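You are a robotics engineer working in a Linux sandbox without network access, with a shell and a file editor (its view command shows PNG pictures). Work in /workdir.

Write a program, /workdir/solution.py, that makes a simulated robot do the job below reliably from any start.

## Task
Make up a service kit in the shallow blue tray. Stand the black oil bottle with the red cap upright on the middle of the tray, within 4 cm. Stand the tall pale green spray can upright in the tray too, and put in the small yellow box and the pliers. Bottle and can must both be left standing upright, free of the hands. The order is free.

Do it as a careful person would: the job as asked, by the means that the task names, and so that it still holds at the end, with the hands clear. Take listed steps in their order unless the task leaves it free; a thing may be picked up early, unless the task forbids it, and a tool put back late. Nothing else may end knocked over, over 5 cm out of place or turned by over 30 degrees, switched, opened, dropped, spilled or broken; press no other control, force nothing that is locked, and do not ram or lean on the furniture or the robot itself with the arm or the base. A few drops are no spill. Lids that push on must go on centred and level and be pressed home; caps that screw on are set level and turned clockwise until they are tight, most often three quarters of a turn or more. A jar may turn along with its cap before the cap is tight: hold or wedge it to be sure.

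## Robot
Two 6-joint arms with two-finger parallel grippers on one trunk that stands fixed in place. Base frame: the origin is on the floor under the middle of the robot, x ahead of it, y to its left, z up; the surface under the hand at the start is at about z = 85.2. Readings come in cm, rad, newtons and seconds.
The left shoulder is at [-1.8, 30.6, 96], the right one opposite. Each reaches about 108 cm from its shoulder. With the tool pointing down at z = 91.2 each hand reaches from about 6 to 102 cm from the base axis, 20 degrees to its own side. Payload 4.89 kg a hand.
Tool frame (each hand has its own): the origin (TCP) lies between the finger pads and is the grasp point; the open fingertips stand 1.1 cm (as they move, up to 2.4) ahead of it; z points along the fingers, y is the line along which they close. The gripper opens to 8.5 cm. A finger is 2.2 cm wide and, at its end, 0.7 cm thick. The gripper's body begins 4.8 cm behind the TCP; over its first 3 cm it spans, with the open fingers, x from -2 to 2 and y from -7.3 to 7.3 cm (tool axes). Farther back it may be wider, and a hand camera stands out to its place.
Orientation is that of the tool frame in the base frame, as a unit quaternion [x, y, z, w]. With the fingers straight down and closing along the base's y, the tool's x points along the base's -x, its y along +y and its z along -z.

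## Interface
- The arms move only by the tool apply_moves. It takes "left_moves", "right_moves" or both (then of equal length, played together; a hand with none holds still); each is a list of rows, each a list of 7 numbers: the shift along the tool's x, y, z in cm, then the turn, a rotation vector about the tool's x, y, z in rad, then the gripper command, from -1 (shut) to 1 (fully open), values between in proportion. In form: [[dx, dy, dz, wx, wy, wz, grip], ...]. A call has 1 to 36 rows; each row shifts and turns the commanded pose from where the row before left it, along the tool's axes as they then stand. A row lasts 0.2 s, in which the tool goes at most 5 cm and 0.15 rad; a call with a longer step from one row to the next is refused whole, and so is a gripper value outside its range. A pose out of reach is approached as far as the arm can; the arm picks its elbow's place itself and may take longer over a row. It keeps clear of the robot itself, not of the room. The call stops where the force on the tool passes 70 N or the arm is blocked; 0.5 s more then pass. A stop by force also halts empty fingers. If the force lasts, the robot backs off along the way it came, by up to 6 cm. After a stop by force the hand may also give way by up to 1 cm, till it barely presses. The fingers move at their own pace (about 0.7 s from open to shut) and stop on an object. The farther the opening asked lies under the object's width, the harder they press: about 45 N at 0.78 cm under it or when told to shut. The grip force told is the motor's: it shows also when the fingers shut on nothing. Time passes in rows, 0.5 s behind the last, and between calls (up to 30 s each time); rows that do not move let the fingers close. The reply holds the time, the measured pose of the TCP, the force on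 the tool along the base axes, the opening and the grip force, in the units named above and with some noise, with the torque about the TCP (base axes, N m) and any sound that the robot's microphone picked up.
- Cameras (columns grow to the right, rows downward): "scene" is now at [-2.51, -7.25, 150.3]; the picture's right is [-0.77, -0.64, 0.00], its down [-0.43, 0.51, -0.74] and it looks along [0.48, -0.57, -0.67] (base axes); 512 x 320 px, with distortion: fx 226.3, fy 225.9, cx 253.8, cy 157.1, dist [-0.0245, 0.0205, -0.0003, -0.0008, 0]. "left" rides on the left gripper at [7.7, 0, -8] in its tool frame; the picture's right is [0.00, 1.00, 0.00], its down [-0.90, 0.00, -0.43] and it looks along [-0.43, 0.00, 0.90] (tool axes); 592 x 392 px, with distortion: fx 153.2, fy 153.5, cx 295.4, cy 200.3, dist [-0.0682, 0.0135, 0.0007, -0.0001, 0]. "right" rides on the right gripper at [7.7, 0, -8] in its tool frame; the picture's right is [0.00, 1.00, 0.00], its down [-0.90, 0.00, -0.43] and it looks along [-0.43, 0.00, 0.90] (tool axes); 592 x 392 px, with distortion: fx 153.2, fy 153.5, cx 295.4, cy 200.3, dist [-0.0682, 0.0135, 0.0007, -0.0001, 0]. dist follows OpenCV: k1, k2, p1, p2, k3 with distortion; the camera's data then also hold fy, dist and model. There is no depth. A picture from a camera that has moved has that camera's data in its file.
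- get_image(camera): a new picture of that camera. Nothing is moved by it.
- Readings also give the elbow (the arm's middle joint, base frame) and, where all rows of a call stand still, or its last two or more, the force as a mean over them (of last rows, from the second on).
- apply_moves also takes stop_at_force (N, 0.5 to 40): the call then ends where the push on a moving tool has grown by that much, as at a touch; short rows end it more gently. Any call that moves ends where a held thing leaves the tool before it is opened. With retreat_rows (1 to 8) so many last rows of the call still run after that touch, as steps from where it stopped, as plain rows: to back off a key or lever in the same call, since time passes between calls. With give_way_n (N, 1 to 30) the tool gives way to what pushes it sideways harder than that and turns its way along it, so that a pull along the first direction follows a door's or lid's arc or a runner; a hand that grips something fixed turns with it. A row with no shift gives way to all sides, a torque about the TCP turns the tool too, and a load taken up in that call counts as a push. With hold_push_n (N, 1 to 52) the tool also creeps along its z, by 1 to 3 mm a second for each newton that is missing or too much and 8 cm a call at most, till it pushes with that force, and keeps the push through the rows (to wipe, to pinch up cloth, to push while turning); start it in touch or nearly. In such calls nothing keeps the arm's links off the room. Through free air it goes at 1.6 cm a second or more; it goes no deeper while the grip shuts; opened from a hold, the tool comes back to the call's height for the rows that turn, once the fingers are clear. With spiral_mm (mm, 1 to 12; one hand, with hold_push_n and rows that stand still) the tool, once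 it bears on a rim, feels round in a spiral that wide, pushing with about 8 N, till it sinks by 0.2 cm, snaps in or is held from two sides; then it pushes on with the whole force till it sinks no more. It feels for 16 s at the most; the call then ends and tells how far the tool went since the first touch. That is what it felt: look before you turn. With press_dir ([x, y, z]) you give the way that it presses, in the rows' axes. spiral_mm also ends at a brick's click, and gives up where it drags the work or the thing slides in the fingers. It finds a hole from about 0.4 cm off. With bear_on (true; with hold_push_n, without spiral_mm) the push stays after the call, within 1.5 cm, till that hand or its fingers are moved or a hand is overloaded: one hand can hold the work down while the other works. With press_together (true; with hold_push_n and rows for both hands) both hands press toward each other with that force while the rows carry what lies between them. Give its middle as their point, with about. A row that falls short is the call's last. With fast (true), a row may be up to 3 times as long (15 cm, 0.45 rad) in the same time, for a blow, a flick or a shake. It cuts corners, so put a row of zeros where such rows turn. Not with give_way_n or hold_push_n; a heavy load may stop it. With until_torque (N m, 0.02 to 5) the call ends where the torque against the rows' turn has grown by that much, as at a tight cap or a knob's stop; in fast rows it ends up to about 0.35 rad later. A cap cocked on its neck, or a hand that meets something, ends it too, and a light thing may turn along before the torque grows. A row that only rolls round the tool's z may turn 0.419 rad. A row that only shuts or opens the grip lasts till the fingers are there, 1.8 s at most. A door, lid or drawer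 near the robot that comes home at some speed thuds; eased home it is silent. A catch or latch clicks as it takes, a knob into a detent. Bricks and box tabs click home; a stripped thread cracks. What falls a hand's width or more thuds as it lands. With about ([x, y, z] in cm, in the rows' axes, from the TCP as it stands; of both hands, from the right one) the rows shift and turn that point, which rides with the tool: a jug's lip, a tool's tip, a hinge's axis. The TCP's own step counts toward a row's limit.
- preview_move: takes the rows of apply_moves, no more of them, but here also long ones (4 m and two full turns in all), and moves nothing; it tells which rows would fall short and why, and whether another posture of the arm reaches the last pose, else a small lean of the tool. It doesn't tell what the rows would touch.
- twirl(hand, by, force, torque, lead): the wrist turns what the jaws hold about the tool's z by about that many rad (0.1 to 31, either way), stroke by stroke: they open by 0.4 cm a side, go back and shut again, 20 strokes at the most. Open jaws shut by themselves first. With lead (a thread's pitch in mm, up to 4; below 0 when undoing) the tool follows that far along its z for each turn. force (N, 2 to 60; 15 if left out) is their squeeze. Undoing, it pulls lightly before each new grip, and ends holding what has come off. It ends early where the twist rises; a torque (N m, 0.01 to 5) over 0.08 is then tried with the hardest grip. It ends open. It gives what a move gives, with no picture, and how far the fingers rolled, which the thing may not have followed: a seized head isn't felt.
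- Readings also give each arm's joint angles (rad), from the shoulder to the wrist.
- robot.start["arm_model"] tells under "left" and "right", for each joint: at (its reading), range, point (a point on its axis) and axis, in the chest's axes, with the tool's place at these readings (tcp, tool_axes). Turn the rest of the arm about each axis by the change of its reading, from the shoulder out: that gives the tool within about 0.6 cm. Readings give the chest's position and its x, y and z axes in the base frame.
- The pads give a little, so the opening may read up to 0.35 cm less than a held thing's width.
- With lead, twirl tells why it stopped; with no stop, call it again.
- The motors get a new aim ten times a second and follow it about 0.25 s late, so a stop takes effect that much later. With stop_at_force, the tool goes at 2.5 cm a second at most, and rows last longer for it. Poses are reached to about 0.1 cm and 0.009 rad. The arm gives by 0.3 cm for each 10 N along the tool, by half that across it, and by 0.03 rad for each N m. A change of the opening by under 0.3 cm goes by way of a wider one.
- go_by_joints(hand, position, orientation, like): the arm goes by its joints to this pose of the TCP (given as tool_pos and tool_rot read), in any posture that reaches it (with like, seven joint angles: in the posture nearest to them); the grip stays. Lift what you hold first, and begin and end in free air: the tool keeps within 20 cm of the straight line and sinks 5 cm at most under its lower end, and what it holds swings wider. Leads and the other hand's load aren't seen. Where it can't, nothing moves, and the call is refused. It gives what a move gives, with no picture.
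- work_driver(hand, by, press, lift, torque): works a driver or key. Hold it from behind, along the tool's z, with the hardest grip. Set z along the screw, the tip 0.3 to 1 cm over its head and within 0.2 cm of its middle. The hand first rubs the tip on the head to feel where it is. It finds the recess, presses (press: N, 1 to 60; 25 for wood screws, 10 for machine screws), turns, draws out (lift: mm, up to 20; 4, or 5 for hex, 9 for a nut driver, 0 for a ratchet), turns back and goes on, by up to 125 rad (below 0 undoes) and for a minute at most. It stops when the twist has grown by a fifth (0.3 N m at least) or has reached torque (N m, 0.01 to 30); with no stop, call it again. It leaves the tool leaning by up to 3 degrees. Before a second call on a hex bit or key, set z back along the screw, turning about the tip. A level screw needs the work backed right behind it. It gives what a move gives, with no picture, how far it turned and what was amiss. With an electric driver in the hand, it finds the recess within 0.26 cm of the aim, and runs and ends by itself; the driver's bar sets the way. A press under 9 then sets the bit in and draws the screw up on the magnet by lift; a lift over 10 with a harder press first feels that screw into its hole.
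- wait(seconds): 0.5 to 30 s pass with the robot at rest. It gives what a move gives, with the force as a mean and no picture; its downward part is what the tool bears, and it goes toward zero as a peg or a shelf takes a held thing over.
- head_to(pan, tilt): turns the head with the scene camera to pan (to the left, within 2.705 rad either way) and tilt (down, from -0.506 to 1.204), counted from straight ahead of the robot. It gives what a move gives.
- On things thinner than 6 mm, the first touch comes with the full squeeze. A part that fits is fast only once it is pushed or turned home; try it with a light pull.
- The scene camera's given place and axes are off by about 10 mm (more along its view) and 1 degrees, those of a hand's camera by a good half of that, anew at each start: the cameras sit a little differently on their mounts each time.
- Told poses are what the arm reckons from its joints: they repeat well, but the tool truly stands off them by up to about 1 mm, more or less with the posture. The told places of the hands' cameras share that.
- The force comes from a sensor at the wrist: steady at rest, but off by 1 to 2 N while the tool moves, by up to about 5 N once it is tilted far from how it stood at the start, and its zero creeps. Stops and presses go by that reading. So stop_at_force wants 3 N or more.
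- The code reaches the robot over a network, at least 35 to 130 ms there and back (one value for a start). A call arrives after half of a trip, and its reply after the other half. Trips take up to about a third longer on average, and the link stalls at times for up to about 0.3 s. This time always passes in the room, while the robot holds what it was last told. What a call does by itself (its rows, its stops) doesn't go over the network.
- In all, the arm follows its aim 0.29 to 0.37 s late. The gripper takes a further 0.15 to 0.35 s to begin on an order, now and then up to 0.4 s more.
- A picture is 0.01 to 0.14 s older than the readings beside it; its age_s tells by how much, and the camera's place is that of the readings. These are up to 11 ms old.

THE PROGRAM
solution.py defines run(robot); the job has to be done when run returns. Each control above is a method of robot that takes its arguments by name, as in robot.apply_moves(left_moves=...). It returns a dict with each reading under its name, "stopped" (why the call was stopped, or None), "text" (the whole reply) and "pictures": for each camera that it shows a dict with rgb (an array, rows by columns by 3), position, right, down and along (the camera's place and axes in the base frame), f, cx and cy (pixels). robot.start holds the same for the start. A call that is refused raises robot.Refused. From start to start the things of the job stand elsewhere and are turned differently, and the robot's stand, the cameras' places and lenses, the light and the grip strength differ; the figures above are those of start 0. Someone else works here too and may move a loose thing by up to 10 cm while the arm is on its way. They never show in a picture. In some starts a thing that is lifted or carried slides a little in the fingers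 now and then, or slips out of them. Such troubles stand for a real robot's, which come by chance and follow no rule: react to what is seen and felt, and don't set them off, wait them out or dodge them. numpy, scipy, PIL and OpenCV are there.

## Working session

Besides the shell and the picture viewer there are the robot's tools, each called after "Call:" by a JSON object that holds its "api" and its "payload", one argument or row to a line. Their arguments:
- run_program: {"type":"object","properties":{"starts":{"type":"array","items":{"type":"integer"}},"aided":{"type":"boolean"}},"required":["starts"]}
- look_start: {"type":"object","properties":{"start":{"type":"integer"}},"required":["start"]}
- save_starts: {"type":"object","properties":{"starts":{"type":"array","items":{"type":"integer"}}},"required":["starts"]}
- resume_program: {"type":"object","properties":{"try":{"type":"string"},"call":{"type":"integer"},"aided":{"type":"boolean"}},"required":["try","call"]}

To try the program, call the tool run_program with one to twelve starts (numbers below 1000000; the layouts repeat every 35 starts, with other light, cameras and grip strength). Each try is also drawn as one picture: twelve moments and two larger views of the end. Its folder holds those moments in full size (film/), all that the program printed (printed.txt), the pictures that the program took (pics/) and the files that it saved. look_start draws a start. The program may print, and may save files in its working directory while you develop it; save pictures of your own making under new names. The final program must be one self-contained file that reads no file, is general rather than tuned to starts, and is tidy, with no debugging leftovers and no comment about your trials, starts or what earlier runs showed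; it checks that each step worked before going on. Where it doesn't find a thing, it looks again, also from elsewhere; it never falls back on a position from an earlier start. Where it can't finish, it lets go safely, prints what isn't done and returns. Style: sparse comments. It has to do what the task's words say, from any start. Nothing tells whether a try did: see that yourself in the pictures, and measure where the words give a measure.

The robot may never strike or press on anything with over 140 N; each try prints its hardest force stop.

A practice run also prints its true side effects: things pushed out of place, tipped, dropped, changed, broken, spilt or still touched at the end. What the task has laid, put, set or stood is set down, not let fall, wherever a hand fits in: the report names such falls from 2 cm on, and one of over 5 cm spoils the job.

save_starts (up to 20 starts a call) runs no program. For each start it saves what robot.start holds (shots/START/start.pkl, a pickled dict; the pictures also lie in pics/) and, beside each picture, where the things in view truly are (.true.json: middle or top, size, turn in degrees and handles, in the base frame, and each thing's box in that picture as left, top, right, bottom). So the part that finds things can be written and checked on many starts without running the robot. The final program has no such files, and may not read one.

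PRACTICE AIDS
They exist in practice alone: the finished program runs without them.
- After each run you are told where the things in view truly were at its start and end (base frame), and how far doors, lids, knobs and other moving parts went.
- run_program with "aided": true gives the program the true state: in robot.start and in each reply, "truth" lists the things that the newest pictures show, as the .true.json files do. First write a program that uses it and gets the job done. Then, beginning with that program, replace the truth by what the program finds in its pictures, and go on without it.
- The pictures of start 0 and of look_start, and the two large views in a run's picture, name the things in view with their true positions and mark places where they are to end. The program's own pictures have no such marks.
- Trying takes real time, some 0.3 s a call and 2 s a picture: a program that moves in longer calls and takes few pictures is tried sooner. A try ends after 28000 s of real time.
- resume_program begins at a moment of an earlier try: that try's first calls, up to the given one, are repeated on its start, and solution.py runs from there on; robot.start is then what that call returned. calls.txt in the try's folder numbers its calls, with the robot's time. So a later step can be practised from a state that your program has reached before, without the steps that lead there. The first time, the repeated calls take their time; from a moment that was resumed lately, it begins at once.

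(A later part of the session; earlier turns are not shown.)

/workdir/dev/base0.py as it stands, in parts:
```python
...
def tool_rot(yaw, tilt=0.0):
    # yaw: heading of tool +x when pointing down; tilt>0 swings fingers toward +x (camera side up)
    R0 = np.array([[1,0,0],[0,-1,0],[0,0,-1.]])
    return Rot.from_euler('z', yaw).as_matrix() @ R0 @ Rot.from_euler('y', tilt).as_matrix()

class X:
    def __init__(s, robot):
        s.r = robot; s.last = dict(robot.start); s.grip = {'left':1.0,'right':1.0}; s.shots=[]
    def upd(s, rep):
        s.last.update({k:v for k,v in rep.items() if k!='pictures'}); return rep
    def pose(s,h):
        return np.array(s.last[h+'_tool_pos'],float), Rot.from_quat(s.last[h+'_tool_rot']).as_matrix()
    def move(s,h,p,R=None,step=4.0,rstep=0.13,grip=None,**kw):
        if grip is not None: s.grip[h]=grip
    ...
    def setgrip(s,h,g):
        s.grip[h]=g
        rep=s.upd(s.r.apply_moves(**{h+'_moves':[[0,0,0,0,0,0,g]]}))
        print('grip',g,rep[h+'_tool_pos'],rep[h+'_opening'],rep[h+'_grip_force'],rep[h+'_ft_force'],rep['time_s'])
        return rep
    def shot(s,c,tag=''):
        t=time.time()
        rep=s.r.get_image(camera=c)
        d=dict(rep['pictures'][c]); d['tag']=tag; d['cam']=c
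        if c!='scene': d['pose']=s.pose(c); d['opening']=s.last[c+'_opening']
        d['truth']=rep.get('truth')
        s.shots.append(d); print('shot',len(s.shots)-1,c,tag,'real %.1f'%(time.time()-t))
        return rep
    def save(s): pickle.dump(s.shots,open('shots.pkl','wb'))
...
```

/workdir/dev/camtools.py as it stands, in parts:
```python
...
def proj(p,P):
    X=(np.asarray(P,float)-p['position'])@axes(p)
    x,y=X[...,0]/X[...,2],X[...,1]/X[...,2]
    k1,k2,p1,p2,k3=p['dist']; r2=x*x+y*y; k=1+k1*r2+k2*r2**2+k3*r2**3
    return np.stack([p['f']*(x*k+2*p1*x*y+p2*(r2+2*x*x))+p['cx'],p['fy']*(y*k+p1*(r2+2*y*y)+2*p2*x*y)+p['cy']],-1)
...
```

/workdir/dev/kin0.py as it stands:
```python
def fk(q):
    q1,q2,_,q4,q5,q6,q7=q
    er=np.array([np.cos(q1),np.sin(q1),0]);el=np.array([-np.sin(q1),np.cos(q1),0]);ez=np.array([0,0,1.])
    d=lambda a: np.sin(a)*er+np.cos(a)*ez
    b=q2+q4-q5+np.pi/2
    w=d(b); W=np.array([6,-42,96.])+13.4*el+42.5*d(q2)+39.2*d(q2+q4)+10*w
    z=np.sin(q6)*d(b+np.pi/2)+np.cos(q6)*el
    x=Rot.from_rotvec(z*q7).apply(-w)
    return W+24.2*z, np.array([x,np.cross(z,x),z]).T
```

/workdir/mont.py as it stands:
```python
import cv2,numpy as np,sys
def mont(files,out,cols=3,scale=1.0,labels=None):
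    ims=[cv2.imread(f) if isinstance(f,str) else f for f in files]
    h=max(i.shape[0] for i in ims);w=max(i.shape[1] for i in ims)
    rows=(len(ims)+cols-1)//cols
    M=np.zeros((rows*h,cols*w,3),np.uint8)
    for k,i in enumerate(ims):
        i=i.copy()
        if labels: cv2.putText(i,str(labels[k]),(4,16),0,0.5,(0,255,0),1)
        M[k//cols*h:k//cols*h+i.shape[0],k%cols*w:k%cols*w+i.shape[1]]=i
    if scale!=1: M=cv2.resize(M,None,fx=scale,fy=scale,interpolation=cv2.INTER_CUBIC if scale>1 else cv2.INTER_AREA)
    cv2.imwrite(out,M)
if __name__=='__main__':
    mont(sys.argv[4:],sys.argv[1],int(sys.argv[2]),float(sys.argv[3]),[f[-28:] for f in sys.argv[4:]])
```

```bash
cd /workdir; python3 - <<'E'
s=open('dev/base0.py').read()
s=s.replace("class X:","LOG=open('log.txt','w')\ndef print(*a):\n    LOG.write(' '.join(map(str,a))+'\\n'); LOG.flush()\n\nclass X:")
open('dev/base0.py','w').write(s)
E
cat > dev/e3.py <<'E'
def run(robot):
    x=X(robot)
    def lid(rep):
        for t in rep.get('truth',[]):
            if t['name']=='lid': return t['centre']
    def probe(name,h,poses):
        l0=None
        for p,R in poses:
            rep=x.move(h,p,R,step=0.5)
            if l0 is None: l0=lid(rep)
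            if rep['stopped'] or lid(rep)!=l0: break
        print('PROBE',name,h,rep[h+'_joint angles'],rep[h+'_tool_pos'],rep[h+'_tool_rot'],l0,lid(rep),rep['stopped'])
        x.move(h,*poses[0],step=2)
    def polar(q1,r,z):
        er=np.array([np.cos(q1),np.sin(q1),0]);el=np.array([-np.sin(q1),np.cos(q1),0])
        return np.array([6,-42,z-24.2])+13.4*el+(r+10)*er, tool_rot(q1+np.pi)
    x.move('left',[45,35,125])
    x.move('right',x.pose('right')[0]*[1,1,0]+[0,0,124])
    x.move('right',[42,-25,124]); x.shot('right','top')
    p,R=polar(0.85,41,106.7); x.move('right',p*[1,1,0]+[0,0,124],R); x.move('right',p,R)
    probe('w1','right',[polar(q,41,106.7) for q in np.arange(0.85,0.6,-0.01)])
    x.move('right',*polar(0.87,51,100))
    probe('fore','right',[polar(q,51,100) for q in np.arange(0.85,0.6,-0.01)])
    x.move('right',*polar(0.87,41,125))
    x.move('right',[42,-5,124],tool_rot(np.pi)); x.move('right',[42,-40,124]); x.shot('right','top2')
    # left hand looks at bottle and at right hand
    c=np.array(lid(x.last))
    x.move('left',[42,5,105],tool_rot(np.pi*.5,-1.2))
    x.move('left',[c[0],c[1]+12,97],tool_rot(np.pi*.5,-1.45)); x.shot('left','flat side')
    x.move('left',[c[0],c[1]+9,103],tool_rot(np.pi*.5,-1.45)); x.shot('left','flat side top')
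    x.move('left',[42,5,112],tool_rot(np.pi*.5,-1.45))
    x.move('right',[45,-18,116],tool_rot(np.pi)); x.move('left',[42,2,120],tool_rot(np.pi*.5,-1.45)); x.shot('left','gripper side')
    x.move('right',[45,-18,116],tool_rot(np.pi*.5)); x.shot('left','gripper front')
    x.setgrip('right',-0.3); x.shot('left','gripper front half'); x.setgrip('right',1)
    x.move('right',[42,-45,126],tool_rot(np.pi)); x.shot('right','top3')
    d=c[:2]-[6,42]; d=np.r_[d/np.linalg.norm(d),0]; yaw=np.arctan2(d[1],d[0])+np.pi
    R=tool_rot(yaw,0.5)
    x.move('left',c-16*d+24.2*R[:,2]+[0,0,15],R); x.move('left',c-16*d+24.2*R[:,2],R)
    probe('w2','left',[(c-k*d+24.2*R[:,2],R) for k in np.arange(13,4,-0.4)])
    x.move('left',c-16*d+24.2*R[:,2]+[0,0,30],R)
    c=np.array(lid(x.last)); R=tool_rot(yaw,-1.3); side=np.cross([0,0,1],d)
    x.move('left',c-12*side+13*R[:,2]+[0,0,20]-10*d,R)
    for back in (12,16):
        x.move('left',c-12*side+back*R[:,2]+[0,0,12],R);x.move('left',c-12*side+back*R[:,2],R)
        probe('shaft%d'%back,'left',[(c-k*side+back*R[:,2],R) for k in np.arange(11,4,-0.4)])
    x.save()
E
cat dev/base0.py dev/kin0.py dev/e3.py > solution.py
```

```text
(no output)
```

Call:
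{"api": "run_program", "payload": {
  "starts": [18],
  "aided": true
}}

```text
start 18: the program ran to its end; ended at 159 s after 122 calls; force stops 0; side effects: plug box is still touched; picture: runs/006_start18/film.png
truly, at the start (base frame, cm): motor oil bottle middle [42.6, -21.3, 96.3], turned 177.0 degrees; blue tray top [34.0, -48.3, 85.6], turned 92.0 degrees; parts cleaner can middle [53.6, -69.3, 95.7], turned -4.0 degrees; yellow spark plug box middle [33.5, -18.7, 89.4], turned -95.0 degrees; blue parts tray middle [34.0, -48.3, 87.1], turned 92.0 degrees; blue pliers middle [66.6, -63.0, 85.7], turned 179.0 degrees; lid middle [42.6, -21.3, 106.7], turned 177.0 degrees; sliding vice jaw middle [63.0, -19.3, 96.0], slid to 0.8 (shut 0.0, open 8.0); vice handle middle [61.6, -10.0, 86.3], turned to 576.0 degrees (shut 0.0, open 5760.0); spray button middle [53.6, -69.3, 107.6], slid to -0.0 (shut 0.0, open 0.3); oily rag middle [59.1, -46.2, 89.5], turned 130.0 degrees
truly, at the end (base frame, cm): motor oil bottle middle [42.6, -21.1, 96.3], turned 174.0 degrees; blue tray top [34.0, -48.3, 85.6], turned 92.0 degrees; parts cleaner can middle [53.6, -69.3, 95.7], turned -4.0 degrees; yellow spark plug box middle [31.1, -19.5, 89.8], turned -85.0 degrees; blue parts tray middle [34.0, -48.3, 87.1], turned 92.0 degrees; blue pliers middle [66.6, -63.0, 85.7], turned 179.0 degrees; lid middle [42.6, -21.1, 106.7], turned 174.0 degrees; oily rag middle [59.1, -46.2, 89.5], turned 130.0 degrees; sliding vice jaw middle [63.0, -19.3, 96.0], slid to 0.8 (shut 0.0, open 8.0); spray button middle [53.6, -69.3, 107.6], slid to -0.0 (shut 0.0, open 0.3); pliers handle middle [65.0, -64.7, 85.7], turned to -0.0 degrees (shut 0.0, open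 32.0); vice handle middle [61.6, -10.0, 86.3], turned to 576.0 degrees (shut 0.0, open 5760.0)
truly, parts that move: sliding vice jaw slides from 0 (shut) to 80 (open) mm: 8 at the start, 8 to 8 on the way, 8 at the end; vice handle turns from 0 (shut) to 5760 (open) degrees: 576 at the start, 576 to 576 on the way, 576 at the end; spray button slides from 0 (shut) to 3 (open) mm: -0 at the start, -0 to -0 on the way, -0 at the end; pliers handle turns from 0 (shut) to 32 (open) degrees: -0 at the start, -0 to -0 on the way, -0 at the end
```

```bash
cd /workdir; grep -E "PROBE|stopped" runs/006_start18/log.txt | cut -c1-300; python3 - <<'E'
import re,numpy as np,pickle
from mont import mont
for l in open('runs/006_start18/log.txt'):
    if not l.startswith('PROBE'): continue
    w=l.split(); n=[float(x) for x in re.findall(r'-?\d+\.?\d*',' '.join(w[3:]))]
    q1,q2,_,q4,q5,q6,q7=n[:7]; c=np.array(n[17:20])
    if w[2]=='left': c[1]*=-1
    er=np.array([np.cos(q1),np.sin(q1),0]);el=np.array([-np.sin(q1),np.cos(q1),0]);ez=np.array([0,0,1.])
    d=lambda a: np.sin(a)*er+np.cos(a)*ez
    b=q2+q4-q5+np.pi/2
    E=np.array([6,-42,96.])+0.7*el+42.5*d(q2);W1=E+39.2*d(q2+q4);W2=W1+12.7*el;W3=W2+10*d(b)
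    z=np.sin(q6)*d(b+np.pi/2)+np.cos(q6)*el
    a=np.linspace(0,6.28,60);C=np.concatenate([c+np.c_[2*np.cos(a),2*np.sin(a),np.full(60,h)] for h in(-1.1,0,1.1)])
    def sd(A,B):
        t=np.clip((C-A)@(B-A)/((B-A)@(B-A)),0,1); D=np.linalg.norm(C-A-t[:,None]*(B-A),axis=1); k=D.argmin(); return '%.1f@%.2f'%(D[k],t[k])
    print(w[1],'fore',sd(E,W1),'w1',sd(W1,W2),'w2',sd(W2,W3),'shaft',sd(W3,W3+24.2*z))
S=pickle.load(open('runs/006_start18/shots.pkl','rb'))
S=[s for s in S if s['cam']=='left']
mont([(255*(s['rgb'][...,::-1]/255.)**.7).astype(np.uint8) for s in S],'v/a.png',2,1.4,[s['tag'] for s in S])
E
```

```text
PROBE w1 right [0.689, 0.356, 0.0, 2.056, 2.41, 1.571, 0.0] [36.77, 0.75, 82.45] [-0.338, 0.941, 0.0, 0.0] [42.6, -21.3, 106.7] [42.6, -21.3, 106.8] None
PROBE fore right [0.66, 0.646, 0.0, 1.794, 2.445, 1.571, 0.0] [45.98, 5.97, 75.89] [-0.324, 0.946, 0.001, 0.002] [42.6, -21.3, 106.7] [42.6, -21.7, 106.8] None
PROBE w2 left [0.845, 0.569, 0.0, 1.548, 1.623, 1.669, -0.187] [33.47, -5.54, 85.5] [0.488, 0.837, 0.124, -0.216] [42.6, -21.3, 106.7] [42.6, -21.4, 106.8] None
PROBE shaft12 left [0.93, 0.745, 0.0, 1.576, 3.613, 1.466, -0.031] [42.99, -34.4, 103.49] [0.397, 0.692, -0.299, 0.523] [42.6, -21.3, 106.7] [42.6, -21.0, 106.8] None
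PROBE shaft16 left [0.925, 0.833, 0.0, 1.44, 3.573, 1.459, -0.033] [45.58, -37.34, 102.43] [0.397, 0.69, -0.301, 0.525] [42.6, -21.1, 106.7] [42.6, -21.1, 106.8] None
w1 fore 6.0@1.00 w1 6.0@0.00 w2 18.7@0.05 shaft 20.8@0.04
fore fore 5.5@0.70 w1 11.4@0.00 w2 20.8@0.00 shaft 26.4@0.00
w2 fore 19.1@1.00 w1 13.8@1.00 w2 4.6@1.00 shaft 4.6@0.00
shaft12 fore 15.6@1.00 w1 13.9@0.60 w2 11.4@1.00 shaft 4.4@0.50
shaft16 fore 13.3@1.00 w1 11.1@0.64 w2 7.6@1.00 shaft 3.6@0.33
```

View /workdir/v/a.png

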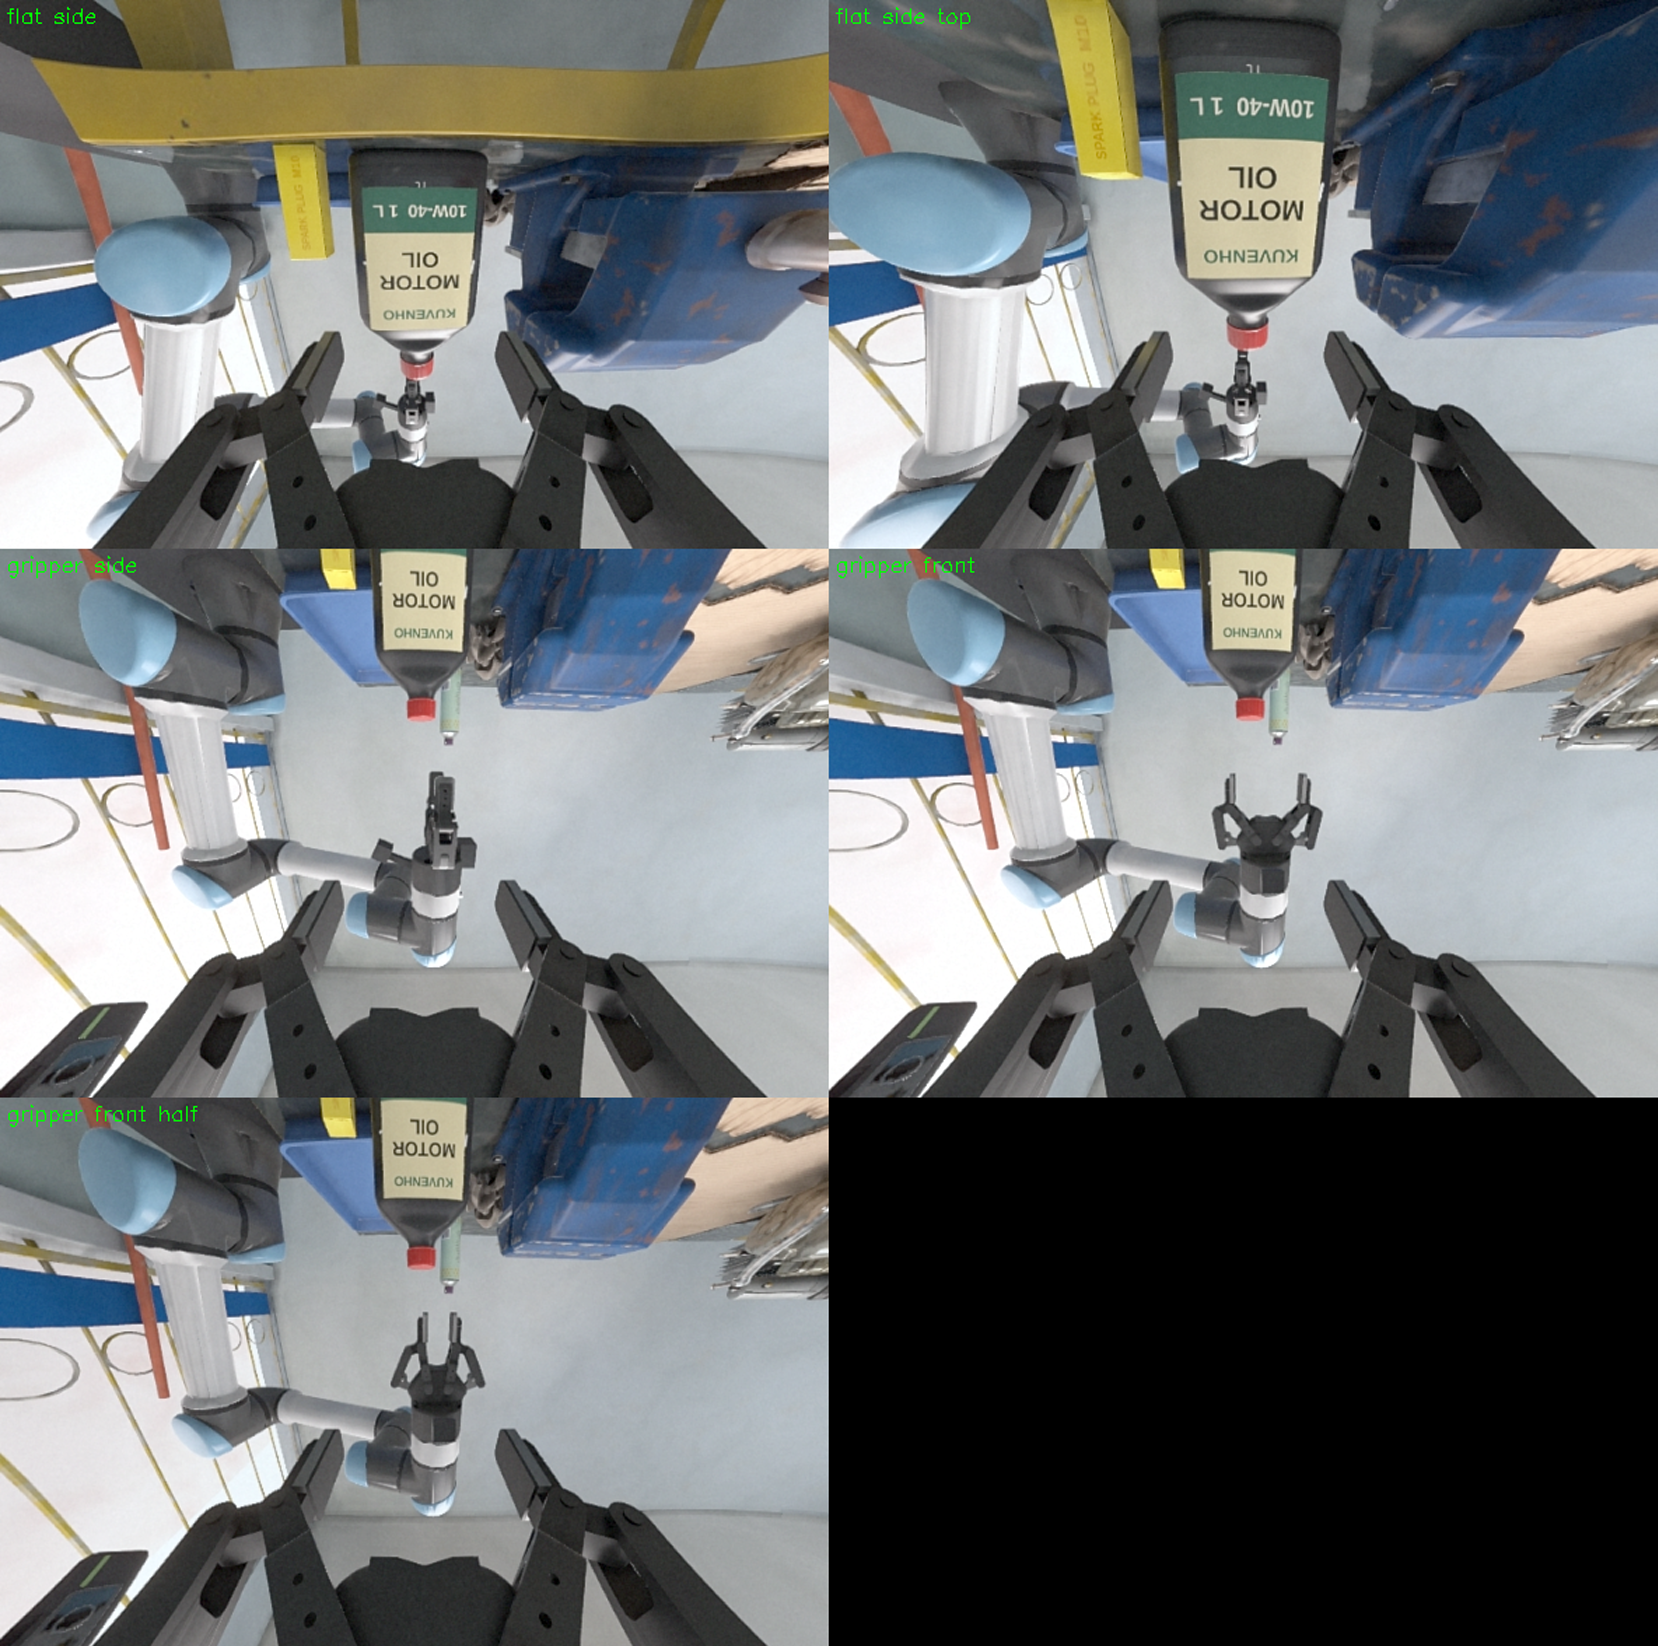

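```bash
cd /workdir; cat >> dev/camtools.py <<'E'
def rect(p,o,u,v,ur,vr,ppc=30,grid=2,gam=.6):
    us=np.arange(ur[0],ur[1],1/ppc);vs=np.arange(vr[1],vr[0],-1/ppc)
    P=np.array(o,float)+us[None,:,None]*np.array(u,float)+vs[:,None,None]*np.array(v,float)
    m=proj(p,P).astype(np.float32)
    im=cv2.remap(np.ascontiguousarray(p['rgb'][...,::-1]),m[...,0],m[...,1],cv2.INTER_CUBIC)
    im=(255*(im/255.)**gam).astype(np.uint8); ov=im.copy()
    for a in range(int(np.ceil(ur[0]/grid))*grid,int(ur[1])+1,grid):
        x=int((a-ur[0])*ppc);cv2.line(ov,(x,0),(x,im.shape[0]),(0,255,0),1);cv2.putText(im,str(a),(x+2,12),0,.4,(0,0,255));cv2.putText(ov,str(a),(x+2,12),0,.4,(0,0,255))
    for a in range(int(np.ceil(vr[0]/grid))*grid,int(vr[1])+1,grid):
        y=int((vr[1]-a)*ppc);cv2.line(ov,(0,y),(im.shape[1],y),(0,255,0),1);cv2.putText(im,str(a),(2,y-2),0,.4,(0,0,255));cv2.putText(ov,str(a),(2,y-2),0,.4,(0,0,255))
    return cv2.addWeighted(im,.7,ov,.3,0)
E
python3 - <<'E'
import sys; sys.path.insert(0,'dev')
from camtools import *
import pickle
from mont import mont
S=[s for s in pickle.load(open('runs/006_start18/shots.pkl','rb')) if s['cam']=='left']
A=pickle.load(open('runs/004_start0/shots.pkl','rb'))
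ims=[rect(S[k],(45,-18,116),(1,0,0),(0,0,1),(-11,11),(-4,22),24) for k in(2,3,4)]
ims.append(rect(S[2],(42.6,-21.3,85.2),(1,0,0),(0,0,1),(-11,11),(2,28),24))
ims.append(rect(A[10],(58.5,-68.5,85.2),(.707,.707,0),(0,0,1),(-11,11),(0,26),24))
ims.append(rect(A[6],(73,-55,86),(1,0,0),(0,1,0),(-8,8),(-9,10),33,1))
mont(ims,'v/a.png',3)
E
```

```text
(no output)
```

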